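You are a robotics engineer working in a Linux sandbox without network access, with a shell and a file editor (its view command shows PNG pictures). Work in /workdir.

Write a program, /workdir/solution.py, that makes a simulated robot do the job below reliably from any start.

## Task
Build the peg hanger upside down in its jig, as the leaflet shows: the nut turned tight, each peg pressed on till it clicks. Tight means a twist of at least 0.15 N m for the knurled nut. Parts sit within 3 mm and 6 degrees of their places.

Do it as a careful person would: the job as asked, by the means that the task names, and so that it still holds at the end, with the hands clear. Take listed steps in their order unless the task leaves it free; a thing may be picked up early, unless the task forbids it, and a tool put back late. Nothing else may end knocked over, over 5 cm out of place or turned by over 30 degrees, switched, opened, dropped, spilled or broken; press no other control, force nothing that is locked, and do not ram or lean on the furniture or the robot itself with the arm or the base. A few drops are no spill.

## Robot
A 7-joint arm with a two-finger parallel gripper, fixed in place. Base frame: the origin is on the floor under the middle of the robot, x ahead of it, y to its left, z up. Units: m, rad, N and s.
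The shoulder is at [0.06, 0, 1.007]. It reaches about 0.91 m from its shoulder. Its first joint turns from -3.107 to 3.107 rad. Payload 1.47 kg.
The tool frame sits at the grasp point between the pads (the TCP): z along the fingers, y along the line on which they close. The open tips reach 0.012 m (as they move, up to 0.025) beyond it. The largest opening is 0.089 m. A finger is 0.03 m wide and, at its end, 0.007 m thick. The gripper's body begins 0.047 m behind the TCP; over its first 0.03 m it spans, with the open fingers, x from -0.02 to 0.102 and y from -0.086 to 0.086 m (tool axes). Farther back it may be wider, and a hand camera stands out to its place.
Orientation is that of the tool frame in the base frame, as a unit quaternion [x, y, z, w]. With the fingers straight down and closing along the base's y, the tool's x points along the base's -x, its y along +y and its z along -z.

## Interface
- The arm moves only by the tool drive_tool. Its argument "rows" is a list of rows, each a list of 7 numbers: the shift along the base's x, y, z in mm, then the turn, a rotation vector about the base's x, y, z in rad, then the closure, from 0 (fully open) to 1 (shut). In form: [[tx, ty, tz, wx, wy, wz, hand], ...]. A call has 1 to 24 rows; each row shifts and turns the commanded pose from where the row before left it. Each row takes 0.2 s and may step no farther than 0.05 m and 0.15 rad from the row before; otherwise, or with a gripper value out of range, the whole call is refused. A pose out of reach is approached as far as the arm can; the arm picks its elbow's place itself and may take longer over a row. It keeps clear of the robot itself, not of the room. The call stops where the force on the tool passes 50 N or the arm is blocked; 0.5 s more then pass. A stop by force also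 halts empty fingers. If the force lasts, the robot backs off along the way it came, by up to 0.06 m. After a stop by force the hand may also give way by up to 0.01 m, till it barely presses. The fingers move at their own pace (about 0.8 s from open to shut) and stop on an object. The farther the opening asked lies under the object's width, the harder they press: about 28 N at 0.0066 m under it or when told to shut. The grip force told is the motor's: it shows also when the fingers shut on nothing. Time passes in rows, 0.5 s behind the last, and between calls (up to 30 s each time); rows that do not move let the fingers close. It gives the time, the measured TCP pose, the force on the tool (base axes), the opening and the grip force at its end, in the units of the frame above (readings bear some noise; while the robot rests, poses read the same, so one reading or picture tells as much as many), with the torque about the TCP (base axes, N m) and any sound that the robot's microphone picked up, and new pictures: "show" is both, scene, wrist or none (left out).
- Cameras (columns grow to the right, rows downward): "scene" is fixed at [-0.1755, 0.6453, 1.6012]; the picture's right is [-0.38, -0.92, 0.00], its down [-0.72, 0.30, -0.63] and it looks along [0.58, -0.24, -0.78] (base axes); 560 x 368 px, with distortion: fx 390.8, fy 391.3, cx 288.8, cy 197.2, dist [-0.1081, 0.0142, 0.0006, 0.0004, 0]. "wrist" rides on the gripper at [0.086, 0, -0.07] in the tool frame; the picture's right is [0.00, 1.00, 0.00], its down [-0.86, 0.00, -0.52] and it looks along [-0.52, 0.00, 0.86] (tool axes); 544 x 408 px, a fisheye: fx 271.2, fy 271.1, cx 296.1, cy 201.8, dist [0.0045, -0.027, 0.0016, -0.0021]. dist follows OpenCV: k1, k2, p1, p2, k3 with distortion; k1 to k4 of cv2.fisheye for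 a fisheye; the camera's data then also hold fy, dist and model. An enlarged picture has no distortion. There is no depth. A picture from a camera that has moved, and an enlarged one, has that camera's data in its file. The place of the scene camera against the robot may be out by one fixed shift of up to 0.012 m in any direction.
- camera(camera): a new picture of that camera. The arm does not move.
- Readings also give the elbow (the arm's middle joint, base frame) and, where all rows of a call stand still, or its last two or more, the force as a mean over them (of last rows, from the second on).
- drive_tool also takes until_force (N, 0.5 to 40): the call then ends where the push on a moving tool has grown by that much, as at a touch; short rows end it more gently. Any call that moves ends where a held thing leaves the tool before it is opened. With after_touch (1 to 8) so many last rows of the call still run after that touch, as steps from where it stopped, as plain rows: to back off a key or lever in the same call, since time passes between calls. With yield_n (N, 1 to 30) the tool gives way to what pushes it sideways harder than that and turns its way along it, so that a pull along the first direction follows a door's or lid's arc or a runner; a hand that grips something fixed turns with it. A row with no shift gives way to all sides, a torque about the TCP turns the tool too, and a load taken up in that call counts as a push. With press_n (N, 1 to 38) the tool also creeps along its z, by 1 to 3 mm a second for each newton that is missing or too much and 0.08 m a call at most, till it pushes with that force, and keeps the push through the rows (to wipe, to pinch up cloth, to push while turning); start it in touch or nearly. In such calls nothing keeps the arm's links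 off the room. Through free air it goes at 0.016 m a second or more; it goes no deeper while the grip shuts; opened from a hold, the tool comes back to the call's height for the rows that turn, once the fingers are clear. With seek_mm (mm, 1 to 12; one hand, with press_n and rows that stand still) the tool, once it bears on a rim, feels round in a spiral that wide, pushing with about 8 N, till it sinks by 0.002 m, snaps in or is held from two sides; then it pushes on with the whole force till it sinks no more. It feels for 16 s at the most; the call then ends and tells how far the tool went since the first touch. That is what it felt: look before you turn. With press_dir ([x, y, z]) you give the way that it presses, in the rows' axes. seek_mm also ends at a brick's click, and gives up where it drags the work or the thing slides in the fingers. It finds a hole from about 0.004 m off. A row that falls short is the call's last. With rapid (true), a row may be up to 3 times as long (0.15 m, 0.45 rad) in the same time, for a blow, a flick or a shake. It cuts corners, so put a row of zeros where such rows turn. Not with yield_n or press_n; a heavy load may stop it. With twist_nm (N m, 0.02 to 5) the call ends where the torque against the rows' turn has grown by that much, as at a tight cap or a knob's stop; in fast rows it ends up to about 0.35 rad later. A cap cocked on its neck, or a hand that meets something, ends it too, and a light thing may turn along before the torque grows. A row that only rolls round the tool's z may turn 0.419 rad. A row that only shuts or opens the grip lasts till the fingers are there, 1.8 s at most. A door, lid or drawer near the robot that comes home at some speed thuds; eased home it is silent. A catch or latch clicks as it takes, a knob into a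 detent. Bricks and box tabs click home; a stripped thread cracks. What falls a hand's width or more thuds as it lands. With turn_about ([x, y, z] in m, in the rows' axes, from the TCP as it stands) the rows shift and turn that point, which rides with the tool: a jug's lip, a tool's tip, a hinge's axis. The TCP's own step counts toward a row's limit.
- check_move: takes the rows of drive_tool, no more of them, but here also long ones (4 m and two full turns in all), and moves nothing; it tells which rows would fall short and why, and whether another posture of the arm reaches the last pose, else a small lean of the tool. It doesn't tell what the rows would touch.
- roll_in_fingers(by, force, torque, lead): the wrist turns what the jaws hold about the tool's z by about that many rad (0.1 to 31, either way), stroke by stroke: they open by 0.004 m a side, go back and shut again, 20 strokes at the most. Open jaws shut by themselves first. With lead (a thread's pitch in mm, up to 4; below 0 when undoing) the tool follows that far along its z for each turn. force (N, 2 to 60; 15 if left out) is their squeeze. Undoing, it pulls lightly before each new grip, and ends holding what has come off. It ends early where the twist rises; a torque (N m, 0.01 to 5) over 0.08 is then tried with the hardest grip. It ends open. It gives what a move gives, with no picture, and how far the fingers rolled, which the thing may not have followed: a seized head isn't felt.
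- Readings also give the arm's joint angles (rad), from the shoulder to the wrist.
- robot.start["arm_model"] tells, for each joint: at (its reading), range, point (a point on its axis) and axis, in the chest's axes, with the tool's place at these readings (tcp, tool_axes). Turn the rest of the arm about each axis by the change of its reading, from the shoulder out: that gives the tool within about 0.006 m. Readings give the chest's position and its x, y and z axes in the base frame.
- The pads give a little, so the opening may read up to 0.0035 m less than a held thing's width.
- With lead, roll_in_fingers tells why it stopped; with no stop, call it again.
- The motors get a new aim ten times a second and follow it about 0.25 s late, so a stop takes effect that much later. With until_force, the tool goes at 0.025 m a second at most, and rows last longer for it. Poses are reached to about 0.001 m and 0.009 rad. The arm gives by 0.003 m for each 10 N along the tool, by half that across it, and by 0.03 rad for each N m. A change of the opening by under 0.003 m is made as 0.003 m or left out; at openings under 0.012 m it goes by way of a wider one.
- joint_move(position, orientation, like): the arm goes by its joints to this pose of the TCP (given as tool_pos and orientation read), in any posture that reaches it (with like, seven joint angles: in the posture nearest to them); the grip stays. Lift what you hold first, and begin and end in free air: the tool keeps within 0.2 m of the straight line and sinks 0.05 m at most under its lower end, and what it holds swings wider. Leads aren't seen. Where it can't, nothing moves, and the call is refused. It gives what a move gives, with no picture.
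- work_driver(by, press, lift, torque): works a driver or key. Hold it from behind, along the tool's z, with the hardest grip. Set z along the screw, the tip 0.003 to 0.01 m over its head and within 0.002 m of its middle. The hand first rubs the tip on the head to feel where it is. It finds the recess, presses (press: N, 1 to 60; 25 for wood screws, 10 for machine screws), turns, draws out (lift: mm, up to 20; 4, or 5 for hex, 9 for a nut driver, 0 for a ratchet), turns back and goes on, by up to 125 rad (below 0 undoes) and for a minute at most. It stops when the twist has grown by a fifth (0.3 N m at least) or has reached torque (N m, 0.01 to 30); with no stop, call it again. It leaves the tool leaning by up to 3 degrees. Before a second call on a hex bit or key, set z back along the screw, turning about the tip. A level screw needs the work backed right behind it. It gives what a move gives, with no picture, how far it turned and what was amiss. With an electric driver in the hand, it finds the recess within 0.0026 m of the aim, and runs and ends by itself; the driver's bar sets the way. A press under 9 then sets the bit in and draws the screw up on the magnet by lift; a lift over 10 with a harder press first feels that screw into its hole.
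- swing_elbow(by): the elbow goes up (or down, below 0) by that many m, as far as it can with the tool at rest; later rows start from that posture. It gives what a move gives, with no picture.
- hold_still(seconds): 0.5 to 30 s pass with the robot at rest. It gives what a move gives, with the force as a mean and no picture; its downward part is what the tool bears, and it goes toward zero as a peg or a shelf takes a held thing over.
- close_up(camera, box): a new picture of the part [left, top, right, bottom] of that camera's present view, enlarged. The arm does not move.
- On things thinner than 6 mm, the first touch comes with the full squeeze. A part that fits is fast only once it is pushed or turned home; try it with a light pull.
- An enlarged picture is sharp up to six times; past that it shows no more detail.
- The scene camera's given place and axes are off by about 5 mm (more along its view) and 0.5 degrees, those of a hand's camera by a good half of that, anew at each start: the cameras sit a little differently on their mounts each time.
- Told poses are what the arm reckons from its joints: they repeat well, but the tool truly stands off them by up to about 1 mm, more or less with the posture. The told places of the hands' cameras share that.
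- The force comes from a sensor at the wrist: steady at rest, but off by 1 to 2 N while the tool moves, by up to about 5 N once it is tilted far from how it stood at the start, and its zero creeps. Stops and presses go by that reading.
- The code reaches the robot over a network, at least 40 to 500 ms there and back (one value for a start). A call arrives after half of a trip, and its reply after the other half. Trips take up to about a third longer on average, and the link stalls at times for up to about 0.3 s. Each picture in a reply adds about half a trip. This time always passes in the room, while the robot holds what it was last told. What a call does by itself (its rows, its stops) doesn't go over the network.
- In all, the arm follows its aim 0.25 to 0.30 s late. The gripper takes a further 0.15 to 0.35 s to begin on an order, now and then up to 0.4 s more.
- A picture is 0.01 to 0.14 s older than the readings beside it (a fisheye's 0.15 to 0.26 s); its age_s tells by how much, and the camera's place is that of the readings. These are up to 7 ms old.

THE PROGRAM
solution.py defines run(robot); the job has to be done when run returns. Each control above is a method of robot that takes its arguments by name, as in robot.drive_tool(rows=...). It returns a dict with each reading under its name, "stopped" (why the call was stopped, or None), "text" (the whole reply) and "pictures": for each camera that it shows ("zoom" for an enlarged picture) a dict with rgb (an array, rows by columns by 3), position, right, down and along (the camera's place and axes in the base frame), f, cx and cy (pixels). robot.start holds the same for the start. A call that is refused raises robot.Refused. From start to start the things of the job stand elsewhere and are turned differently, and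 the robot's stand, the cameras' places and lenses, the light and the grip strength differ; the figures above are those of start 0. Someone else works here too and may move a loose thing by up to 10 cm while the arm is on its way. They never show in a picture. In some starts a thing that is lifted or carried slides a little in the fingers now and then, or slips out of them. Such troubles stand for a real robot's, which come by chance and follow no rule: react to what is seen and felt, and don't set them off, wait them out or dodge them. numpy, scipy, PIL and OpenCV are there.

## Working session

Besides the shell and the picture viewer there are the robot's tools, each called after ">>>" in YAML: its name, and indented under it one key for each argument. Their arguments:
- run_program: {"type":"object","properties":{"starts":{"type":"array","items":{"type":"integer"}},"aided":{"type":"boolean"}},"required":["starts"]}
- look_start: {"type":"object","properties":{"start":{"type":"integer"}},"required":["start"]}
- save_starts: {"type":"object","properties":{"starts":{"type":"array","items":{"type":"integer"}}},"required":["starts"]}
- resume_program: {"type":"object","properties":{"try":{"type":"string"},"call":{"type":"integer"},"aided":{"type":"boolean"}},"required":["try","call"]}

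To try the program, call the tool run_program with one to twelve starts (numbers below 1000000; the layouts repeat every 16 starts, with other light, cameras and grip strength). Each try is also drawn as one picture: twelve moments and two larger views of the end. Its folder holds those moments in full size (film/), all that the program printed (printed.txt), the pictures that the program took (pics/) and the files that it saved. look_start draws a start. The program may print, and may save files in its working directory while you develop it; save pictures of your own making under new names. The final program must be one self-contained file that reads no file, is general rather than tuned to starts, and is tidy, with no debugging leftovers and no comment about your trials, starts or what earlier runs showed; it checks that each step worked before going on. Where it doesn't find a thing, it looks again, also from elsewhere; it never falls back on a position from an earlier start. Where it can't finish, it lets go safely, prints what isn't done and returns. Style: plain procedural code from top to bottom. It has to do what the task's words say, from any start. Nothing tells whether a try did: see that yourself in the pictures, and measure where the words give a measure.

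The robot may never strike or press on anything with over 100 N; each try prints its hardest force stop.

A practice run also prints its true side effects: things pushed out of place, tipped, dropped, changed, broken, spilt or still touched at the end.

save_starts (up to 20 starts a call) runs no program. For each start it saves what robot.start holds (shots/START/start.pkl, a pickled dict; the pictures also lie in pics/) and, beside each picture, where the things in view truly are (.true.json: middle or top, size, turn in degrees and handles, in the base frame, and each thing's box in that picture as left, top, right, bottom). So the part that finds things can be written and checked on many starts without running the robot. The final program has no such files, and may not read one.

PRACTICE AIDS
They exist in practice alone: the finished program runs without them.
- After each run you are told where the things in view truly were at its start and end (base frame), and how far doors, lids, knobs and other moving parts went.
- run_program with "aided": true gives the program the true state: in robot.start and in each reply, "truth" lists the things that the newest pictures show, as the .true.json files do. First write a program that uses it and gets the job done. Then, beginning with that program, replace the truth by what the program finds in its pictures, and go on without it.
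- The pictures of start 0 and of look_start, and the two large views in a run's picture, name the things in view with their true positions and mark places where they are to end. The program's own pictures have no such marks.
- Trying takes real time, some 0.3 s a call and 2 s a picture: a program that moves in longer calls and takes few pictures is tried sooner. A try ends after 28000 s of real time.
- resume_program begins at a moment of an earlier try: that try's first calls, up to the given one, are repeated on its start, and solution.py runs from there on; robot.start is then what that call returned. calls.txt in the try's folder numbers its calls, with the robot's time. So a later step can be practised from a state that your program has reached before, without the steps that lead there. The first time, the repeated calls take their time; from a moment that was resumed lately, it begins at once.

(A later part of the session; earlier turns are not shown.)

```bash
cd /workdir && cat dev/p3_move.py dev/p4_job.py
```

```text
# ---------------------------------------------------------------- moving

def note(reply):
    """Take in the readings of a reply."""
    S.tool = pose(1000 * np.array(reply['tool_pos']), Rotation.from_quat(reply['orientation']).as_rotvec())
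    S.opening = 1000 * reply['grip_width']
    S.force = np.array(reply['ft_force'])
    S.roll = -reply['joint angles'][6]
    S.reply = reply
    dbg_reply(reply)  #DBG


def rows_between(start, goal, heading, step):
    """Rows from one hand pose to another, the way round that the last joint allows."""
    lean, (new_heading, new_lean) = hand_angles(start)[1], hand_angles(goal)
    turn = wrap(new_heading - heading)
    twist = heading + turn - bearing(goal[:3, 3])
    if abs(twist) > np.pi + (0.3 if abs(turn) < 0.4 else 0):
        turn -= np.sign(twist) * 2 * np.pi
    shift = goal[:3, 3] - start[:3, 3]
    count = int(max(norm(shift) / step, np.hypot(turn, norm(new_lean - lean)) / 0.14)) + 1
    path = [hand_pose((0, 0, 0), heading + s * turn, lean + s * (new_lean - lean))[:3, :3]
            for s in np.linspace(0, 1, count + 1)]
    return [[*shift / count, *Rotation.from_matrix(b @ a.T).as_rotvec()] for a, b in zip(path, path[1:])], heading + turn


def drive(rows, **how):
    """Run rows with the present grip. Gives the reason if they were stopped."""
    for first in range(0, len(rows), 24):
        note(S.robot.drive_tool(rows=[[float(v) for v in (*row, S.closure)] for row in rows[first:first + 24]], **how))
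        if S.reply['stopped']:
            break
    return S.reply['stopped']


def move(*goals, step=45.0, settle=False, **how):
    """Drive the hand through poses. With until_force, tells whether it touched something."""
    heading = bearing(S.aim[:3, 3]) + S.roll
    heading += wrap(hand_angles(S.aim)[0] - heading)
    rows = []
    for goal in goals:
        more, heading = rows_between(S.aim, goal, heading, step)
        rows += more
        S.aim = goal
    stopped = drive(rows + [[0] * 6] * settle, **how)
    miss = norm(S.tool[:3, 3] - S.aim[:3, 3])
    if stopped or miss > 2:
        S.aim = S.tool
    elif not how:
        S.aim = pose(0.25 * (S.tool[:3, 3] - S.aim[:3, 3])) @ S.aim
    check_grip()
    if (stopped or miss > 8) and not how:
        raise Setback(f'the arm did not get there ({stopped})')
    return bool(stopped)


def check_grip():
    if S.held is not None and S.opening < 3:
        S.held = None
        raise Setback('a part slipped out of the fingers')


def set_opening(opening):
    S.closure = float(np.clip(1 - opening / FULL_OPENING, 0, 1))
    drive([[0] * 6])


def travel(goal, opening=None):
    """Go up over everything on the board, across, and down to the goal."""
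    hang = TIP + 3
    if S.held is not None:
        hang = max(hang, apply(S.held, S.kit[S.kind].points)[:, 2].max())
    height = S.skyline + hang + 14
    if opening is not None:
        S.closure = float(1 - opening / FULL_OPENING)
    way = [raised(T, height - T[2, 3]) for T in (S.aim, goal) if T[2, 3] < height - 1]
    move(*way, goal, settle=True)


def line_up(goal, point):
    """Go to a pose and trim it until a point fixed to the hand stands where it should."""
    trim = np.zeros(3)
    for _ in range(3):
        move(pose(trim) @ goal)
        miss = (apply(goal, point) - apply(S.tool, point)) * (1, 1, 0)
        dbg('   line_up miss', miss)  #DBG
        if norm(miss) < 0.45:
            break
        trim += 0.8 * miss


def lower(depth, force, step=1.5):
    """Go straight down until a touch. Gives whether there was one."""
    return move(raised(S.aim, -depth), step=step, until_force=force)


def let_go(rise=25.0):
    """Open a little and draw the fingers off what they held."""
    S.held = None
    set_opening(S.opening + 14)
    move(S.aim @ pose((0, 0, -rise)), step=15, settle=True)


# ---------------------------------------------------------------- finding the jig and the parts

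def flange_in(view, guess):
    """Where the hook's flange lies, by the place and size of its white spot."""
    mask = (colour_mask(view, 'grey') > 0.5).astype(np.uint8)
    _, labels, stats, centres = cv2.connectedComponentsWithStats(mask)
    for T in sorted(candidates(view, 'hook', guess[:3, 3], 130, guess[2, 3]), key=lambda T: norm(T[:3, 3] - guess[:3, 3])):
        u, v = pixels(view, T[:3, 3]).astype(int)
        spot = labels[v, u]
        ray = np.r_[(centres[spot] - view.centre) / view.f, 1]
        depth = 20.5 * view.f * np.sqrt(np.pi * abs(view.camera[2, :3] @ ray) / stats[spot, cv2.CC_STAT_AREA])
        place = apply(view.camera, depth * ray)
        if spot and abs(place[2] - guess[2, 3]) < 90:
            return level(place, yaw_of(guess))
    return None


def solve_mount(sightings):
    """The hook's pose and the wrist camera's true seat that best explain all sightings of the hook."""
    def unpack(x):
        return S.hook @ level(x[:3], x[3] / 100), pose(LENS + x[4:7], x[7:] / 100) @ pose(-LENS)

    def misfit(x):
        hook, mount = unpack(x)
        parts = [w * (apply(inv(view.tool @ mount @ view.told) @ hook, points) * planes).sum(1)
                 for view, points, planes, w in sightings]
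        return np.concatenate(parts + [x[4:7] / 30, x[7:] / 5])

    S.hook, S.mount = unpack(least_squares(misfit, np.zeros(10), loss='soft_l1', f_scale=0.3).x)


def find_jig():
    """Find the hook in its jig, and calibrate the wrist camera on it from several sides."""
    for attempt in range(4):
        picture = S.robot.camera(camera='scene')['pictures']['scene'] if attempt else S.robot.start['pictures']['scene']
        board = board_in_scene(picture)
        guess = raised(board, FLANGE_HEIGHT)
        out = bearing(guess[:3, 3])
        S.skyline = guess[2, 3] + 120
        travel(hand_pose(guess[:3, 3] + (0, 0, 230) - 50 * along(out), out + (0, 0.8, -0.8, 1.6)[attempt]), FULL_OPENING)
        S.hook = flange_in(photograph(guess[:3, 3], 150), guess)
        if S.hook is not None:
            break
    else:
        raise GiveUp('the jig was not found')
    dbg('first hook', S.hook[:3, 3])  #DBG
    note(S.robot.swing_elbow(by=0.3))
    S.skyline = S.hook[2, 3] + STEM_TOP + 8
    sightings = []
    for twist, pitch, back, height in ((-0.6, 0, 60, 130), (-2.2, 0, 0, 100), (-0.8, 0.35, 0, 95),
                                       (0.6, -0.35, 30, 100), (2.0, 0, 40, 95)):
        heading = out + twist
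        place = S.hook[:3, 3] + (0, 0, height) - back * along(heading)
        move(hand_pose(place, heading, pitch * along(heading + np.pi / 2)), settle=True)
        view = photograph(apply(S.hook, (0, 0, 15)), 48)
        T = S.hook
        for guess in candidates(view, 'hook', T[:3, 3], 30, T[2, 3])[:len(sightings) == 0]:
            T = level(guess[:3, 3], yaw_of(T))
        T = snap(view, S.kit['hook'], T, (), (8, 8, 8 if not sightings else 0, 0, 0, 0), np.zeros(3))[0]
        T, share = fit(view, 'hook', T, (5, 5, 10, 0.01, 0.01, 0.05), search=(2, 2, 3, 0, 0, 0))
        if share > 0.4:
            points, way = outline(view, S.kit['hook'], T, ())
            planes, _, clear = match_edges(view, T, points, way, 0.6)
            sightings.append((view, points, planes, np.sqrt(clear * 30 / len(points))))
            solve_mount(sightings)
        dbg('hook', S.hook[:3, 3], np.degrees(yaw_of(S.hook)), 'mount', apply(S.mount, LENS) - LENS, Rotation.from_matrix(S.mount[:3, :3]).as_rotvec() * 100)  #DBG
    if len(sightings) < 4:
        raise Setback('the hook could not be measured')
    S.board = raised(S.hook, -FLANGE_HEIGHT)
    if S.board[:3, 1] @ along(out) < 0:
        S.board = S.board @ level((0, 0, 0), np.pi)         # y points to the leaflet


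def survey(centre, kinds):
    """Look down on the board round a place and update the list of loose parts there."""
    out = bearing(centre)
    heading = out + wrap(yaw_of(S.board) - out, np.pi)
    goal = hand_pose(centre + (0, 0, 240) - 25 * along(heading), heading)
    while not within_reach(goal):
        goal = pose(-10 * along(out)) @ goal
    travel(goal, FULL_OPENING)
    view = photograph(centre, 185)
    for kind in kinds:
        found = detect(view, kind, centre, 170, S.board[2, 3])
        S.loose[kind] = found + [T for T in S.loose[kind] if np.abs(middle_of(kind, T) - centre).max() > 170]
        dbg('survey', kind, [(*np.round(middle_of(kind, T)[:2]).tolist(), round(np.degrees(yaw_of(T)))) for T in found])  #DBG


def survey_board(kinds):
    ends = [apply(S.board, (u, 0, 0)) for u in (-260, 260)]
    for centre in sorted(ends, key=lambda c: norm(c - S.tool[:3, 3])):
        survey(centre, kinds)


# ---------------------------------------------------------------- picking up

GRIPS = {   # where the fingertips go in the part's frame, its width there, and the opening to come with
    'hub': ((0, 0, 17.5), 26.0, 44.0),
    'arm': ((38, -8.5, 2.5), 9.0, 24.0),
    'disc': ((0, 0, 5.0), 35.0, 54.0),
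    'nut': ((0, 0, 2.5), 32.5, 50.0),
    'peg': ((0, 0, 36.0), 11.6, 30.0)}


def obstacles(but):
    """Points on the things that the hand must keep off."""
    ring = np.vstack([circle(r, FLANGE_HEIGHT + HUB_FLOOR, 72) for r in RING_RADII])
    leaflet = [(u, LEAFLET_FOOT + 0.5 * z, z) for u in range(-220, 221, 20) for z in range(0, 240, 20)]
    things = [apply(T, S.kit[kind].points[::12]) for kind in S.loose for T in S.loose[kind] if T is not but]
    things += [apply(T, S.kit[kind].points[::12]) for kind, T in S.built]
    return np.vstack([apply(S.board, ring), apply(S.board, leaflet)] + things)


def clearance(hand, opening, points):
    """How near the hand comes to any of the points on its way down to a pose."""
    x, y, z = apply(inv(hand), points).T
    y = np.abs(y)
    edge = opening / 2
    gaps = [np.maximum.reduce([x0 - x, x - x1, y0 - y, y - y1, z - z1]) for x0, x1, y0, y1, z1 in (
        (-15, 15, edge - 8, edge + 7, TIP), (-15, 15, 0, edge + 14, TIP - 11), (-20, 20, 0, edge + 28, TIP - 34),
        (-20, 102, 0, 86, -47))]
    return np.min(gaps)


def plan_grip(kind, T):
    """The hand pose to take a part with: clear of its neighbours, in reach, and with little turning."""
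    tips, _, opening = GRIPS[kind]
    if kind == 'arm':
        chord = arm_line(tips[0] - 15) - arm_line(tips[0] + 15)
        headings = [yaw_of(T) + np.arctan2(chord[1], chord[0])]
    elif kind == 'peg':
        headings = yaw_of(T) + np.arange(2) * np.pi
    else:
        headings = yaw_of(T) + np.arange(16) * np.pi / 8
    tips = apply(T, tips)
    out = bearing(tips)
    points = obstacles(T)
    options = []
    for heading in headings:
        axis = along(out - np.pi / 2)
        if kind != 'arm':
            axis = along(heading + np.pi / 2) * np.sign(axis @ along(heading + np.pi / 2))
        for lean in np.arange(0, 0.5, 0.03):
            hand = hand_pose(tips + (0, 0, 15 * np.sin(lean)), heading, lean * axis) @ pose((0, 0, -TIP))
            if within_reach(hand):
                room = clearance(hand, opening, points)
                cost = abs(wrap(heading - out) - S.roll) + 0.5 * abs(wrap(heading - out)) + 20 * lean + max(0, 8 - room)
                options.append((cost, room, hand))
                break
    if not options:
        raise Setback(f'the {kind} is out of reach')
    _, room, hand = min(options, key=lambda option: option[0])
    dbg('   grip', kind, 'room', room, 'lean', norm(hand_angles(hand)[1]))  #DBG
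    return hand


def forget(kind, T):
    S.loose[kind] = [U for U in S.loose[kind] if U is not T]


def pick(kind):
    """Take the nearest loose part of a kind."""
    if not S.loose[kind]:
        survey_board(list(S.loose))
    if not S.loose[kind]:
        raise Setback(f'no loose {kind} is to be seen')
    old = min(S.loose[kind], key=lambda T: norm(middle_of(kind, T)[:2] - SHOULDER[:2]))
    _, width, opening = GRIPS[kind]
    hand = plan_grip(kind, old)
    look = hand @ pose((-35, 0, -48))
    while not within_reach(look):
        look = pose(-5 * along(bearing(look[:3, 3]))) @ look
    travel(look, opening)
    view = photograph(middle_of(kind, old), {'nut': 32, 'peg': 40, 'arm': 62}.get(kind, 54))
    near = [(S.kit[k], U) for k in S.loose for U in S.loose[k] if U is not old and norm(U[:3, 3] - old[:3, 3]) < 80]
    T, share = standing_fit(view, kind, old, 6, near, any_yaw=True)
    dbg('   close look', share, change(old, T))  #DBG
    forget(kind, old)
    if share < 0.5 or shows_colour(view, kind, T) < 0.4:
        survey(middle_of(kind, old) * (1, 1, 0) + (0, 0, S.board[2, 3]), list(S.loose))
        raise Setback(f'the {kind} is no longer where it was')
    hand = plan_grip(kind, T)
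    move(hand @ pose((0, 0, -40)), hand @ pose((0, 0, -22)))
    if move(hand, step=4, until_force=5) and norm(S.tool[:3, 3] - hand[:3, 3]) > 4:
        raise Setback(f'the fingers met something on the way to the {kind}')
    if S.reply['stopped']:
        move(raised(S.aim, 1.5))
    set_opening(0)
    dbg('   gripped', S.opening, S.reply['grasp_force'], S.force)  #DBG
    if not width - 5 < S.opening < width + 3:
        set_opening(opening)
        raise Setback(f'the fingers did not close on the {kind}')
    S.kind, S.held = kind, inv(S.tool) @ T
    pinch = apply(S.held, GRIPS[kind][0])
    roll = np.arctan2(S.held[1, 2], -S.held[2, 2])
    S.held = pose(pinch * (1, 0, 1), (-roll, 0, 0)) @ pose(-pinch) @ S.held      # the pads centre and square it
    dbg('   held', S.held[:3, 2], roll)  #DBG


def measure_hold(view, others=()):
    """Measure how the part lies in the fingers; it may have slid."""
    guess = view.tool @ S.held
    pivot = apply(inv(S.held), (0, 0, TIP - 8))
    firm, share = fit(view, S.kind, guess, (0.4, 0.4, 0.5, 0.015, 0.015, 0.03), others, pivot=pivot)
    sideways = np.abs(S.held[1, :3])
    search = (*(7 * (sideways < 0.9)), *(0.2 * (sideways > 0.4)))
    slid, slid_share = fit(view, S.kind, guess, (8, 8, 8, 0.3, 0.3, 0.1), others, search, pivot)
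    dbg('   hold firm', share, change(guess, firm), 'slid', slid_share, change(guess, slid), 'opening', S.opening)  #DBG
    if slid_share > share + 0.08:
        firm, share = slid, slid_share
    if share < 0.35:
        raise Setback(f'the {S.kind} cannot be made out in the fingers')
    S.held = inv(view.tool) @ firm


def change(a, b):  #DBG
    d = inv(a) @ b  #DBG
    return np.r_[d[:3, 3], np.degrees(Rotation.from_matrix(d[:3, :3]).as_rotvec())]  #DBG


def hand_for(seat):
    """The hand pose that puts the held part at a seat, or at one that is alike and turns the wrist less."""
    period = S.kit[S.kind].period
    if S.kind in ('disc', 'nut'):
        period = np.pi / 8
    hands = [seat @ level((0, 0, 0), yaw) @ inv(S.held) for yaw in np.arange(0, 2 * np.pi - 0.01, period)]
    return min(hands, key=lambda T: abs(wrap(hand_angles(T)[0] - bearing(T[:3, 3])) - S.roll))


def built(*kinds):
    return [(S.kit[kind], T) for kind, T in S.built if kind in kinds]


def set_down(seat, lead_in, force):
    """Lower the held part onto its seat, which it begins to meet `lead_in` mm above."""
    hand = hand_for(seat)
    line_up(raised(hand, lead_in + 2.5), S.held[:3, 3])
    lower(lead_in + 5, force, 1.5 if lead_in < 20 else 2.5)
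    gap = (S.tool @ S.held)[2, 3] - seat[2, 3]
    dbg('   set_down gap', gap, 'lateral', ((S.tool @ S.held)[:3, 3] - seat[:3, 3])[:2], 'force', S.force, S.reply['stopped'])  #DBG
    if gap > 2.0:
        drive([[0] * 6] * 3, press_n=8, seek_mm=3)
        S.aim = S.tool
        dbg(S.reply['text'])  #DBG
        lower((S.tool @ S.held)[2, 3] - seat[2, 3] + 2.5, force)
        gap = (S.tool @ S.held)[2, 3] - seat[2, 3]
        dbg('   after seek gap', gap, 'lateral', ((S.tool @ S.held)[:3, 3] - seat[:3, 3])[:2], 'force', S.force, S.reply['stopped'])  #DBG
    if gap > 2.0:
        move(raised(S.aim, lead_in + 8 - gap), step=5)
        raise Setback(f'the {S.kind} did not go down')


# ---------------------------------------------------------------- the steps of the leaflet

def fit_hub():
    if S.held is None:
        pick('hub')
    travel(raised(hand_for(S.hook), STEM_TOP + 12))
    measure_hold(photograph(apply(S.tool @ S.held, (0, 0, 10)), 50))
    set_down(S.hook, STEM_TOP, 7)
    let_go(35)
    S.hub, share = fit(photograph(apply(S.hook, (0, 0, 10)), 50), 'hub', S.hook, (2, 2, 3, 0.03, 0.03, 0.1),
                       search=(2, 2, 0, 0, 0, 0.1))
    dbg('   hub', share, change(S.hook, S.hub))  #DBG
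    S.built.append(('hub', S.hub))


def arm_seat(slot):
    return S.hub @ level((0, 0, HUB_FLOOR), slot * np.pi / 4) @ level((PIN_RADIUS, 0, 0), ARM_SWEEP)


def fit_arm(slot):
    if S.held is None:
        pick('arm')
    travel(raised(hand_for(arm_seat(slot)), 24))
    view = photograph(apply(arm_seat(slot), (-10, 0, 15)), 50)
    measure_hold(view)
    held = (S.kit['arm'], S.tool @ S.held)
    hub, share = fit(view, 'hub', S.hub, (1, 1, 1, 0.004, 0.004, 0.05), built('arm') + [held], (1.5, 1.5, 0, 0, 0, 0.07))
    dbg('   hub', share, change(S.hub, hub))  #DBG
    if share > 0.4:
        S.hub = hub
    set_down(arm_seat(slot), 12, 5)
    let_go(28)
    seat = arm_seat(slot)
    T, share = fit(photograph(apply(seat, (35, 0, 8)), 55), 'arm', seat, (1, 1, 4, 0.05, 0.1, 0.1), built('hub', 'arm'),
                   pivot=(0, 0, 8))
    dbg('   arm', share, change(seat, T))  #DBG
    S.built.append(('arm', T))
    S.arms[slot] = T


def fit_disc():
    if S.held is None:
        pick('disc')
    seat = S.hub @ pose((0, 0, HUB_FLOOR + ARM_HEIGHT))
    travel(raised(hand_for(seat), 38))
    measure_hold(photograph(apply(S.tool @ S.held, (0, 0, 5)), 50))
    set_down(seat, 17, 7)
    let_go(35)
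    T, share = fit(photograph(seat[:3, 3], 50), 'disc', seat, (2, 2, 4, 0.05, 0.05, 0.001))
    dbg('   disc', share, change(seat, T))  #DBG
    S.built.append(('disc', T))


def fit_nut():
    if S.held is None:
        pick('nut')
    top = S.hook @ pose((0, 0, STEM_TOP))
    travel(raised(hand_for(top), 10))
    measure_hold(photograph(apply(S.tool @ S.held, (0, 0, 0)), 32))
    line_up(raised(hand_for(top), 2.5), S.held[:3, 3])
    lower(10, 5, 1)
    dbg('   nut touch', change(top, S.tool @ S.held), S.force, S.reply['stopped'])  #DBG
    held, S.held = S.held, None
    for _ in range(4):
        note(S.robot.roll_in_fingers(by=31, force=20, torque=NUT_TORQUE, lead=THREAD_PITCH))
        S.aim = S.tool
        dbg(S.reply['text'], change(top, S.tool @ held))  #DBG
        if S.reply['stopped']:
            break
    S.closure = 1 - 50 / FULL_OPENING
    move(raised(S.aim, 35), step=15, settle=True)
    seat = S.hub @ pose((0, 0, 33))
    T, share = fit(photograph(seat[:3, 3], 40), 'nut', seat, (2, 2, 8, 0.05, 0.05, 0.3), search=(1, 1, 8, 0, 0, 0.2))
    dbg('   nut', share, change(seat, T))  #DBG
    S.built.append(('nut', T))
    S.skyline = S.hook[2, 3] + 90


def peg_seat(slot):
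    return level(apply(S.arms[slot], (ARM_LENGTH, 0, ARM_HEIGHT)), yaw_of(S.arms[slot]) - ARM_SWEEP)


def fit_peg(slot):
    if S.held is None:
        pick('peg')
    travel(raised(hand_for(peg_seat(slot)), 20) @ pose((-24, 0, 0)))
    view = photograph((apply(S.tool @ S.held, (0, 0, 25)) + peg_seat(slot)[:3, 3]) / 2, 45)
    measure_hold(view)
    T, share = fit(view, 'arm', S.arms[slot], (1, 3, 1, 0.004, 0.004, 0.03), built('peg', 'disc') + [(S.kit['peg'], S.tool @ S.held)],
                   (2, 5, 0, 0, 0, 0), (ARM_LENGTH, 0, ARM_HEIGHT))
    dbg('   stud', share, change(S.arms[slot] @ pose((ARM_LENGTH, 0, 0)), T @ pose((ARM_LENGTH, 0, 0))))  #DBG
    if share > 0.4:
        S.arms[slot] = T
    seat = peg_seat(slot)
    line_up(raised(hand_for(seat), 11.5), S.held[:3, 3])
    for force in (6, 15, 15, 15):  #DBG
        lower(14, force, 1)
        dbg('   peg', change(seat, S.tool @ S.held), S.force, S.reply['text'].split('chest axes')[1][50:])  #DBG
        if 'click' in S.reply['text']:
            break
    else:
        drive([[0] * 6] * 5, press_n=36, seek_mm=2)
        dbg('   peg', change(seat, S.tool @ S.held), S.force, S.reply['text'].split('chest axes')[1][50:])  #DBG
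        S.aim = S.tool
    let_go(48)
    T, share = fit(photograph(apply(seat, (0, 0, 30)), 45), 'peg', seat, (1, 1, 5, 0.05, 0.05, 0.1), search=(1, 1, 8, 0, 0, 0))
    dbg('   peg', share, change(seat, T))  #DBG
    S.built.append(('peg', T))


def attempt(name, step, *args):
    """Do a step, and try again after a setback."""
    for _ in range(4):
        dbg('==', name, *args)  #DBG
        try:
            return step(*args)
        except Setback as setback:
            print(f'{name}: {setback}')
            dbg('!!', name, setback)  #DBG
            dbg_trouble()  #DBG
    raise GiveUp(f'{name} failed again and again')


def run(robot):
    S.robot, S.kit = robot, make_kit()
    S.loose = {kind: [] for kind in GRIPS}
    S.built, S.arms = [], {}
    S.held = S.kind = None
    S.closure, S.mount = 0.0, np.eye(4)
    note(robot.start)
    S.aim = S.tool
    S.lens = inv(S.tool) @ camera_pose(robot.start['pictures']['wrist'])
    try:
        attempt('finding the jig', find_jig)
        survey_board(list(S.loose))
        attempt('hub', fit_hub)
        slots = sorted(range(8), key=lambda k: wrap(yaw_of(arm_seat(k)) + np.pi - bearing(S.hook[:3, 3])))
        for slot in slots:
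            attempt('arm', fit_arm, slot)
        attempt('disc', fit_disc)
        attempt('nut', fit_nut)
        for slot in slots:
            attempt('peg', fit_peg, slot)
        move(raised(S.aim, 60))
    except GiveUp as reason:
        print(f'Not finished: {reason}')
```

```bash
cd /workdir && ls; ls -d tries/* 2>/dev/null | tail -12; cat dev/lg.sh; cat dev/rv.py; nproc; free -m
```

```text
__pycache__
dev
dev_009
pics
runs
shots
solution.py
start0
#!/bin/bash
grep -v 'cand \|^time_s\|^tool_pos\|^orientation\|^ft_force\|^mean force\|^torque\|^grip_width\|^grasp_force\|^joint\|^elbow\|^chest\|^stopped in row' /workdir/runs/$1/log.txt | sed 's/stopped in row \([0-9]*\): the force on the tool changed.*/TOUCH/; s/  */ /g' | cut -c1-${2:-200}
"""helpers to reload a run's views offline"""
import sys,glob,pickle,json,time
import numpy as np, cv2
from PIL import Image
def load(run):
    g={}
    exec(open('/workdir/solution.py').read(),g)
    g['S'].kit=g['make_kit'](); g['DBG'].quiet=True
    return g
def zooms(run): return sorted(glob.glob(f'/workdir/runs/{run}/pics/*_zoom.png'),key=lambda f:int(f.split('/')[-1].split('_')[0]))
def fits(run):
    out=[]
    try:
        with open(f'/workdir/runs/{run}/dbg/fits.pkl','rb') as f:
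            while True: out.append(pickle.load(f))
    except (EOFError,FileNotFoundError): pass
    return out
def get_view(g,run,n,state=True):
    m=pickle.load(open(f'/workdir/runs/{run}/dbg/v{n:03d}.pkl','rb'))
    rgb=np.array(Image.open(zooms(run)[n-1]).convert('RGB'))
    C=m['camera']
    v=g['view_of'](dict(rgb=rgb,f=m['f'],cx=m['centre'][0],cy=m['centre'][1],right=C[:3,0],down=C[:3,1],along=C[:3,2],position=C[:3,3]/1000))
    v.tool,v.told=m['tool'],m['told']; v.raw=rgb
    v.fingers=(g['shape'](g['finger_solids'](m['opening']),50),v.tool)
    if state:
        vars(g['S']).update(m['state'])
    return v
def draw(rgb,items,scale=1):
    im=cv2.resize(rgb,None,fx=scale,fy=scale,interpolation=cv2.INTER_CUBIC)
    for uv,ok in items:
        for (u,v),o in zip(uv,ok):
            x,y=int(round((u+.5)*scale-.5)),int(round((v+.5)*scale-.5))
            if 0<=x<im.shape[1] and 0<=y<im.shape[0]: im[y:y+1+(scale>1),x:x+1+(scale>1)]=(0,255,0) if o else (255,0,0)
    return im
def sheet(ims,cols,out,size=None):
    h=max(i.shape[0] for i in ims); w=max(i.shape[1] for i in ims)
    W=np.zeros((h*((len(ims)+cols-1)//cols),w*cols,3),np.uint8)
    for k,i in enumerate(ims): W[k//cols*h:k//cols*h+i.shape[0],k%cols*w:k%cols*w+i.shape[1]]=i
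    if size: W=cv2.resize(W,None,fx=size/w,fy=size/w,interpolation=cv2.INTER_AREA)
    Image.fromarray(W).save(out)
if __name__=='__main__':
    # rv.py run cols mode n1 n2 ...   (mode: f = with fits, p = plain; cN = call number)
    run,cols,mode=sys.argv[1],int(sys.argv[2]),sys.argv[3]
    F=fits(run); Z=zooms(run); ims=[]
    for a in sys.argv[4:]:
        n=int(a) if int(a)>0 else len(Z)+1+int(a)
        rgb=np.array(Image.open(Z[n-1]).convert('RGB'))
        im=draw(rgb,[(f['uv'],f['ok']) for f in F if f['n']==n] if mode[0]=='f' else [],2 if '2' in mode else 1)
        im=np.ascontiguousarray(im)
        cv2.putText(im,f"{n} {Z[n-1].split('/')[-1]} "+' '.join(f"{f['kind']}{f['share']:.2f}" for f in F if f['n']==n)[:60],(3,12),0,.42,(255,255,0))
        ims.append(im)
    sheet(ims,cols,'/workdir/pics/a.png',400 if 's' in mode else None)
2
               total        used        free      shared  buff/cache   available
Mem:            3984         302        3723          13         165        3682
Swap:              0           0           0
```

```bash
cd /workdir && ls runs; dev/lg.sh 009_start0 170 | head -230
```

```text
002_start1
003_start5
004_start5
005_start5
006_start5
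007_start5
007_start6
008_start0
008_start5
008_start6
009_start0
009_start3
009_start5
009_start6
[ 0.0|v0] == finding the jig
[ 6.3|v1] first hook [414.54 446.59 809.38]
[ 9.8|v2] hook [414.14 447.81 816.41] 135.85 mount [-0. -0. 0.] [0.15 0.24 0. ]
[ 13.7|v3] hook [413.54 449.2 816.5 ] 135.56 mount [-0.05 -1.46 -0.01] [0.18 0.2 0.02]
[ 17.2|v4] hook [413.69 449.11 820.14] 135.4 mount [-0.02 -1.18 -3.6 ] [0.2 0.24 0.43]
[ 20.8|v5] hook [413.75 448.95 819.48] 135.04 mount [ 0.34 -0.82 -2.58] [0.26 0.07 0.7 ]
[ 24.4|v6] hook [413.76 449.07 819.22] 135.07 mount [ 0.63 -1.28 -2.42] [ 0.11 -0.05 0.49]
[ 32.0|v7] survey hub [(643.0, 364.0, 45)]
[ 32.0|v7] survey arm []
[ 32.0|v7] survey disc [(712.0, 295.0, 0)]
[ 32.0|v7] survey nut [(619.0, 270.0, -6)]
[ 32.0|v7] survey peg [(620.0, 175.0, 136), (571.0, 126.0, 135), (585.0, 211.0, 132), (549.0, 246.0, 138), (535.0, 161.0, 134), (500.0, 196.0, 135), (514.0, 281.0, 136)]
[ 44.8|v8] survey hub []
[ 44.8|v8] survey arm [(318.0, 721.0, -43), (144.0, 548.0, -43), (244.0, 647.0, -44), (169.0, 572.0, -43), (219.0, 622.0, -44), (294.0, 696.0, -43), (269.0, 671.0, -43), 
[ 44.8|v8] survey disc []
[ 44.8|v8] survey nut []
[ 44.8|v8] survey peg []
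[ 44.8|v8] == hub
[ 44.8|v8] grip hub room 9.51 lean 0.0
[ 51.4|v9] close look 0.85 [-0. 0.28 -0.33 -0.01 0.06 0.04]
[ 51.4|v9] grip hub room 9.19 lean 0.0
[ 55.5|v9] LOW ELBOW [0.27, 0.1748, 1.1259] [0.764, 0.995, -0.372, 1.059, 0.34, 1.145, -0.766]
[ 57.7|v9] LOW ELBOW [0.27, 0.1748, 1.1259] [0.764, 0.995, -0.372, 1.059, 0.34, 1.145, -0.766]
[ 57.7|v9] gripped 25.5 27.9 [ 0.7 -0.1 0. ]
[ 57.7|v9] held [-0. 0. -1.] -0.0
[ 60.4|v10] hold firm 0.94 [ 0.05 -0.24 0.01 0.05 0.04 0.02] slid 0.94 [ 0.05 -0.24 0.01 0.06 0.04 0.02] opening 25.5
[ 62.0|v10] line_up miss [-0.07 0.16 -0. ]
[ 67.0|v10] set_down gap 0.4 lateral [-0. 0.29] force [-0.3 -1.2 5.1] None
[ 70.3|v11] hub 0.88 [ 0.13 -0.19 0.57 0.19 -0.02 0.23]
[ 70.3|v11] == arm 6
[ 70.3|v11] grip arm room 4.51 lean 0.0
[ 73.9|v12] close look 0.94 [-0.09 0.39 0.37 0.03 0.03 0.06]
[ 73.9|v12] grip arm room 4.09 lean 0.0
[ 79.4|v12] gripped 9.3 27.9 [ 0.6 -0.2 -0.1]
[ 79.4|v12] held [-0. -0. -1.] 0.0
[ 88.3|v13] hold firm 0.95 [-0.61 -0.18 0.01 0.04 0.92 0.07] slid 0.95 [-0.6 -0.18 -0.2 0.08 1.42 0.16] opening 9.3
[ 88.3|v13] hub 0.86 [-0.03 0.17 -0.34 -0.24 -0.02 0.03]
[ 89.8|v13] line_up miss [1.29 0.09 0. ]
[ 90.8|v13] line_up miss [-0.06 0.26 -0. ]
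[ 93.9|v13] set_down gap 0.38 lateral [0.31 0.32] force [ 0.1 -0.6 3.5] None
[ 96.8|v14] arm 0.91 [ 0.62 -0.29 0.65 -0.19 0.35 -0.83]
[ 96.8|v14] == arm 7
[ 96.8|v14] grip arm room 4.56 lean 0.0
[ 106.1|v15] close look 0.94 [-0.27 0.42 0.37 0.04 0.03 0.13]
[ 106.1|v15] grip arm room 4.09 lean 0.0
[ 111.4|v15] gripped 9.3 28.0 [ 0.6 -0.2 -0.1]
[ 111.4|v15] held [ 0. 0. -1.] -0.0
[ 119.3|v16] hold firm 0.94 [-0.74 -0.34 0.08 0.05 0.77 -0.25] slid 0.94 [-0.76 -0.33 0.02 0.11 1.08 -0.27] opening 9.3
[ 119.3|v16] hub 0.86 [-0.13 -0.67 0.22 0.03 -0.11 0.09]
[ 120.8|v16] line_up miss [-1. 0.37 -0. ]
[ 121.8|v16] line_up miss [ 0.54 -0.38 0. ]
[ 122.7|v16] line_up miss [ 0.34 -0.28 0. ]
[ 125.9|v16] set_down gap 0.22 lateral [ 0.15 -0.19] force [ 0.4 -0.1 2.8] None
[ 128.7|v17] arm 0.92 [ 0.29 0.31 0.86 0.3 0.67 -0.59]
[ 128.7|v17] == arm 0
[ 128.7|v17] grip arm room 4.76 lean 0.0
[ 136.7|v18] close look 0.93 [-0.26 0.04 0.22 0.04 0.02 0.04]
[ 136.7|v18] grip arm room 4.72 lean 0.0
[ 142.1|v18] gripped 9.3 28.0 [ 0.6 -0.4 -0.1]
[ 142.1|v18] held [-0. 0. -1.] -0.0
[ 148.8|v19] hold firm 0.93 [-1.07 0.33 -0.03 0.23 0.62 -0.45] slid 0.93 [-1.18 0.35 0.04 0.3 1.03 -0.4 ] opening 9.3
[ 148.8|v19] hub 0.88 [ 0.17 0.1 -0.22 0.12 -0.04 0.12]
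[ 150.4|v19] line_up miss [-0.11 0.2 0. ]
[ 153.6|v19] set_down gap 0.34 lateral [0.31 0.26] force [ 0. -0.9 3.1] None
[ 156.3|v20] arm 0.9 [ 0.59 -0.53 0.05 -0.07 0.19 -0.5 ]
[ 156.3|v20] == arm 1
[ 156.3|v20] grip arm room 4.43 lean 0.0
[ 163.2|v21] close look 0.92 [-0.26 -0.16 0.01 0.05 0.02 0.18]
[ 163.2|v21] grip arm room 4.49 lean 0.0
[ 168.5|v21] gripped 9.3 28.1 [ 0.9 -0.1 0.1]
[ 168.5|v21] held [-0.01 -0. -1. ] 0.0
[ 173.4|v22] hold firm 0.94 [-1.02 0.45 0.39 0.11 0.91 -0.64] slid 0.94 [-1.14 0.46 0.52 0.19 1.16 -0.61] opening 9.3
[ 173.4|v22] hub 0.89 [ 0.27 0.05 0.1 0.13 0.14 -0.65]
[ 174.9|v22] line_up miss [0.22 0.23 0. ]
[ 178.3|v22] set_down gap 0.33 lateral [0.19 0.64] force [ 0.8 -0.4 0.2] TOUCH
[ 181.1|v23] arm 0.95 [-0.13 0.27 1.27 -0.1 0.69 0.08]
[ 181.1|v23] == arm 2
[ 181.1|v23] grip arm room 4.6 lean 0.0
[ 186.1|v24] close look 0.95 [-0.48 0.25 0.21 0.05 0.02 0.18]
[ 186.1|v24] grip arm room 4.29 lean 0.0
[ 191.5|v24] gripped 9.3 27.6 [ 0.9 -0.3 0.1]
[ 191.5|v24] held [-0.01 -0. -1. ] -0.0
[ 195.2|v25] hold firm 0.92 [-0.23 0.62 -0.11 -0.12 0.64 -0.5 ] slid 0.9 [-0.19 0.63 -0.36 -0.08 1.15 -0.47] opening 9.3
[ 195.2|v25] hub 0.93 [ 0.05 0.3 -0.19 -0. 0.13 -0.08]
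[ 196.8|v25] line_up miss [0.17 0.53 0. ]
[ 197.8|v25] line_up miss [0.37 0.63 0. ]
[ 198.7|v25] line_up miss [ 0.27 -0.37 0. ]
[ 201.9|v25] set_down gap 0.43 lateral [0.38 0.97] force [ 0.4 -0.5 4.3] None
[ 205.0|v26] arm 0.9 [-0.44 -0.23 0.46 -0.27 0.28 -0.99]
[ 205.0|v26] == arm 3
[ 205.0|v26] grip arm room 4.39 lean 0.0
[ 208.9|v27] close look 0.94 [-0.67 -0.06 0.28 0.05 0.02 0.17]
[ 208.9|v27] grip arm room 4.41 lean 0.0
[ 210.6|v27] LOW ELBOW [0.1349, 0.2722, 1.1031] [1.311, 1.066, -0.042, 0.853, 0.031, 1.223, -0.984]
[ 212.6|v27] LOW ELBOW [0.1361, 0.2741, 1.095] [1.307, 1.093, -0.038, 0.873, 0.03, 1.182, -0.984]
[ 214.1|v27] LOW ELBOW [0.1358, 0.2739, 1.0961] [1.307, 1.091, -0.038, 0.874, 0.03, 1.18, -0.986]
[ 214.1|v27] gripped 9.3 27.6 [ 0.8 -0.6 -0.1]
[ 214.1|v27] held [-0.01 -0. -1. ] -0.0
[ 217.6|v28] hold firm 0.91 [-1. 0.63 0.09 0.08 0.9 -0.62] slid 0.83 [ 1.76 1.02 -2.03 2.63 -5.48 -0.35] opening 9.3
[ 217.6|v28] hub 0.91 [ 0.42 -0.58 0.4 -0.08 0.12 -0.45]
[ 219.1|v28] line_up miss [-0.58 -0.08 -0. ]
[ 220.0|v28] line_up miss [-0.58 -0.28 -0. ]
[ 221.0|v28] line_up miss [ 1.12 0.42 -0. ]
[ 224.7|v28] set_down gap 0.18 lateral [-0.18 0.19] force [ 0.9 -0.4 0.6] TOUCH
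[ 227.4|v29] arm 0.92 [-0.05 -0.11 0.93 -0.08 0.71 -1.22]
[ 227.4|v29] == arm 4
[ 227.4|v29] grip arm room 5.44 lean 0.12
[ 230.7|v30] close look 0.94 [-0.9 0.44 0.21 -0.05 0.04 -0.1 ]
[ 230.7|v30] grip arm room 5.22 lean 0.12
[ 232.6|v30] LOW ELBOW [0.1421, 0.2691, 1.105] [1.281, 1.059, -0.024, 0.894, 0.012, 1.077, -1.012]
[ 234.5|v30] LOW ELBOW [0.144, 0.2729, 1.0913] [1.278, 1.107, -0.021, 0.869, 0.01, 1.052, -1.011]
[ 236.1|v30] LOW ELBOW [0.1439, 0.2731, 1.0921] [1.278, 1.105, -0.023, 0.874, 0.01, 1.052, -1.012]
[ 236.1|v30] gripped 9.3 28.1 [ 0.7 -1. 0.2]
[ 236.1|v30] held [ 0.05 -0. -1. ] 0.1
[ 239.4|v31] hold firm 0.91 [-0.02 -0.04 0.73 -0.54 1.09 0.21] slid 0.95 [-0.03 -0.04 0.58 -0.52 1.65 0.27] opening 9.3
[ 239.4|v31] hub 0.91 [-0.1 0.29 -0.24 -0.08 0.04 -0.54]
[ 241.0|v31] line_up miss [-0.14 0.46 0. ]
[ 242.0|v31] line_up miss [-0.04 0.36 -0. ]
[ 245.1|v31] set_down gap 0.66 lateral [0.19 0.42] force [ 0. -1.6 4.1] None
[ 248.4|v32] arm 0.9 [0.58 0.03 0.09 0.07 0.35 0.06]
[ 248.4|v32] == arm 5
[ 248.4|v32] grip arm room 30.57 lean 0.24
[ 251.7|v33] close look 0.97 [-1.01 -0.08 0.06 -0.14 -0.01 -0.1 ]
[ 251.7|v33] grip arm room 30.86 lean 0.24
[ 254.2|v33] LOW ELBOW [0.149, 0.266, 1.106] [1.25, 1.056, -0.016, 0.941, 0.017, 0.909, -1.037]
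[ 256.3|v33] LOW ELBOW [0.151, 0.2711, 1.089] [1.248, 1.115, -0.012, 0.89, 0.016, 0.899, -1.037]
[ 258.7|v33] LOW ELBOW [0.1511, 0.2711, 1.0901] [1.25, 1.11, -0.014, 0.902, 0.014, 0.89, -1.033]
[ 258.7|v33] gripped 9.6 27.8 [2.3 0.1 2.6]
[ 258.7|v33] held [ 0.12 0. -0.99] 0.21
[ 262.1|v34] hold firm 0.79 [ 0.93 -0.29 0.32 2.28 0.05 1.12] slid 0.77 [ 1.44 -0.31 -0.51 2.33 -0.79 1.15] opening 9.6
[ 262.1|v34] hub 0.92 [-0.69 -0.13 0.1 -0.16 -0.05 0.15]
[ 263.7|v34] line_up miss [-0.54 0.47 0. ]
[ 264.8|v34] line_up miss [0.92 0.12 0. ]
[ 266.6|v34] line_up miss [-0.58 -0.48 -0. ]
[ 270.0|v34] set_down gap 0.43 lateral [0.85 0.67] force [ 0.4 -0.8 0.6] TOUCH
[ 272.7|v35] arm 0.93 [ 0.37 0.37 0.64 0.33 0.46 -0.37]
[ 272.7|v35] == disc
[ 272.7|v35] grip disc room 18.45 lean 0.06
[ 276.1|v35] LOW ELBOW [0.3131, 0.1109, 1.1179] [0.415, 1.012, -0.017, 0.874, -0.026, 1.218, -2.332]
[ 276.1|v36] close look 0.96 [ 0.86 -0.08 0.04 -0.04 -0.1 0. ]
[ 276.1|v36] grip disc room 18.7 lean 0.06
[ 277.8|v36] LOW ELBOW [0.3121, 0.124, 1.105] [0.471, 1.059, -0.066, 0.871, 0.019, 1.176, -2.314]
[ 279.8|v36] LOW ELBOW [0.3151, 0.125, 1.0971] [0.468, 1.087, -0.061, 0.883, 0.016, 1.134, -2.313]
[ 281.9|v36] LOW ELBOW [0.3151, 0.125, 1.0971] [0.468, 1.087, -0.061, 0.883, 0.016, 1.134, -2.313]
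[ 281.9|v36] gripped 34.5 27.7 [ 0.8 -0.4 0. ]
[ 281.9|v36] held [-0.05 0. -1. ] 0.0
[ 285.3|v37] hold firm 0.85 [-0.57 0.1 -0.51 0.21 -0.38 0. ] slid 0.85 [-0.58 0.1 -0.52 0.2 -0.4 0.25] opening 34.5
[ 286.8|v37] line_up miss [0.6 0.27 0. ]
[ 287.8|v37] line_up miss [ 0.36 -0.77 0. ]
[ 288.7|v37] line_up miss [-0.4 0.63 0. ]
[ 292.5|v37] set_down gap 0.39 lateral [0.76 0.12] force [-0.3 -1.7 6. ] None
[ 295.8|v38] disc 0.8 [-0.15 -0.39 1.09 -0.18 0.18 0. ]
[ 295.8|v38] == nut
[ 295.8|v38] grip nut room 13.86 lean 0.0
[ 300.6|v39] close look 0.82 [ 0.39 -0.21 -0.02 -0.03 0.03 5.82]
[ 300.6|v39] grip nut room 11.16 lean 0.0
[ 306.3|v39] gripped 30.4 28.1 [ 0.8 -0.3 0.4]
[ 306.3|v39] held [ 0. 0. -1.] -0.0
[ 309.5|v40] hold firm 0.77 [-0.11 -0.38 -0.74 0.02 -0. 0.11] slid 0.77 [-0.18 -0.52 -0.88 -0.09 0.06 0.09] opening 30.4
[ 310.9|v40] line_up miss [-0.05 0.37 -0. ]
[ 313.7|v40] nut touch [ -0.43 -0.06 -2.43 0.1 0.01 -112.71] [ 1. -0.2 0.3] TOUCH
[ 381.9|v40] REPLY ['ft_force: [0.9, -0.5, -0.2]', 'mean force: [0.83, -0.44, -0.09]', 'torque: [0.08, 0.1, -0.02]', 'grip_width: 0.0452', 'grasp_force: 0.0', 'fingers ro
[ 381.9|v40] time_s: 381.9
fingers rolled: 19.722
strokes: 7 [-0.95 0.69 -5.32 -0.93 -0.57 16.93]
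[ 446.8|v40] REPLY ['ft_force: [1.1, -1.1, -0.1]', 'mean force: [0.97, -1.1, -0.12]', 'torque: [0.14, 0.13, -0.01]', 'grip_width: 0.0452', 'grasp_force: 0.0', 'fingers ro
[ 446.8|v40] time_s: 446.8
fingers rolled: 15.708
strokes: 6 [-0.6 0.54 -7.12 -0.7 -0.03 16.82]
[ 472.4|v40] REPLY ['ft_force: [1.2, -1.0, 0.0]', 'mean force: [1.17, -0.84, 0.03]', 'torque: [0.13, 0.14, -0.02]', 'grip_width: 0.0461', 'grasp_force: 0.0', 'fingers rol
[ 472.4|v40] time_s: 472.4
fingers rolled: 2.199
strokes: 3
stopped: the twist at the wrist rose to the torque asked for [ 0.7 0.12 -6.92 -1.08 0.28 107.98]
[ 474.0|v41] nut 0.77 [-1.18 0.77 2.41 0.16 0.01 10.98]
[ 474.0|v41] == peg 6
[ 474.0|v41] grip peg room 20.76 lean 0.0
[ 477.1|v42] close look 0.97 [-0.58 0.06 0.71 -0.05 -0.12 -0.3 ]
[ 477.1|v42] grip peg room 20.81 lean 0.0
[ 483.1|v42] gripped 11.9 28.0 [ 1.3 -1. 0.2]
[ 483.1|v42] held [ 0.01 -0. -1. ] 0.0
[ 487.8|v43] hold firm 0.99 [-1.68 0.44 1.21 0.42 -0.24 0.39] slid 1.0 [-3.49 0.41 4.51 0.31 -1.01 0.68] opening 11.9
[ 487.8|v43] stud 0.91 [-0.95 4.44 0.83 0.04 0.08 2.25]
[ 489.2|v43] line_up miss [-0.72 -0.04 -0. ]
[ 490.1|v43] line_up miss [ 0.34 -0.39 -0. ]
[ 491.1|v43] line_up miss [ 0.24 -0.19 -0. ]
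[ 493.7|v43] peg [ 0.59 -0.26 9.32 0.57 -0.1 -179.73] [ 1.3 -0.9 1.6] 0]]
[ 497.4|v43] peg [ 0.98 -0.08 7.84 1.37 -0.06 -179.73] [-0.3 -3.1 14.2] 3, -0.0003, 1.0]]
[ 501.2|v43] REPLY ['ft_force: [-0.6, -4.5, 22.8]', 'torque: [-0.12, 0.29, -0.01]', 'grip_width: 0.0119', 'grasp_force: 27.5', 'heard: snap']
[ 501.2|v43] peg [ 2.55 -0.21 2.05 1.61 0.04 -179.73] [-0.6 -4.5 22.8] 4, -0.0005, 1.0]]
heard: snap
[ 504.9|v43] peg [ 3.56 -0.19 2.07 2.18 -0.01 -179.72] [ 0.2 -2.3 3. ] 1, -0.0001, 1.0]]
[ 522.3|v43] peg [ 3.61 -0.43 2. -2.9 0.13 179.36] [ 1.9 -2.7 9.1] 1, -0.0002, 1.0]]
[ 525.8|v44] peg 0.87 [ 1.5 0.42 4.05 -0.18 1.25 0.5 ]
[ 525.8|v44] == peg 7
[ 525.8|v44] grip peg room 21.18 lean 0.0
[ 530.2|v45] close look 0.98 [-0.82 0.12 0.66 -0.12 -0.09 0.43]
[ 530.2|v45] grip peg room 21.06 lean 0.0
[ 536.1|v45] gripped 11.9 27.8 [ 1.3 -1.3 0.3]
[ 536.1|v45] held [ 0.01 0. -1. ] -0.0
[ 541.7|v46] hold firm 0.96 [-1.39 0.33 1.42 0.18 0.99 -0.56] slid 0.99 [-3.17 0.33 4.59 0.47 0.34 -0.12] opening 11.9
[ 541.7|v46] stud 0.93 [-0.33 3.39 0.94 -0.34 -0.07 1.03]
[ 543.2|v46] line_up miss [0.49 0.46 0. ]
[ 544.2|v46] line_up miss [ 0. -0.75 0. ]
[ 545.3|v46] line_up miss [ 0.5 0.05 -0. ]
[ 548.2|v46] peg [ 0.82 0.09 8.58 -0.1 -0.36 179.69] [ 1.1 -0.5 1.8] 0]]
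[ 552.0|v46] peg [ 0.79 -0.07 5.98 -0.35 -0.11 179.69] [-0.6 -3.7 14.4] 2, -0.0003, 1.0]]
[ 555.5|v46] peg [ 1.14 -0.59 1.98 -0.73 -0.23 179.69] [ 0.8 -1.1 3.3] 1, -0.0001, 1.0]]
heard: snap
[ 559.2|v46] peg [ 0.94 -0.49 1.98 -0.73 -0.23 179.69] [ 0.9 -1.2 2.1] 0]]
[ 576.6|v46] peg [ 0.33 -0.07 1.88 -0.86 0.66 179.37] [ 2. -1.2 9. ] 1, -0.0002, 1.0]]
[ 580.6|v47] peg 0.89 [ 0.01 0.29 2.8 -0.05 1.2 -0.51]
[ 580.6|v47] == peg 0
[ 580.6|v47] grip peg room 21.07 lean 0.0
[ 585.9|v48] close look 0.98 [-0.75 0.2 0.59 -0.05 -0.1 -0.77]
[ 585.9|v48] grip peg room 21.22 lean 0.0
[ 592.0|v48] gripped 11.9 27.7 [ 0.8 -1.8 0.4]
[ 592.0|v48] held [ 0. 0. -1.] -0.01
[ 596.5|v49] hold firm 1.0 [-0.35 -0.25 -0.2 0.37 -0.08 0.21] slid 0.99 [-0.46 -0.25 0.02 0.42 -0.23 0.17] opening 11.9
[ 596.5|v49] stud 0.94 [-0.59 1.42 -0.23 0.11 0.01 -0.08]
[ 598.0|v49] line_up miss [-0.4 -1.43 -0. ]
[ 598.9|v49] line_up miss [-0.05 0.49 0. ]
[ 599.9|v49] line_up miss [-0.45 -0.61 0. ]
[ 602.4|v49] peg [ 0.04 -1.11 8.44 -0.46 -0.32 0.08] [ 1.3 -1.5 1.9] 0]]
[ 606.1|v49] peg [ 0.11 -0.9 6.04 -0.46 -0.32 0.08] [ 1. -2. 1.7] 001, 1.0]]
[ 609.5|v49] peg [ 0.18 -1.11 6.04 -0.46 -0.32 0.08] [ 1.1 -1.8 1.4] 0]]
[ 612.7|v49] peg [ 0.25 -1.18 6.14 -0.46 -0.32 0.08] [ 0.8 -2. 1.4] 0]]
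[ 630.1|v49] peg [-0.05 -0.72 6.04 -0.7 -0.04 -0.8 ] [ 2.9 -1.6 9. ] 001, 1.0]]
[ 633.9|v50] peg 0.85 [-0.3 -0.72 6.89 0.2 -0.56 -1.4 ]
[ 633.9|v50] == peg 1
```

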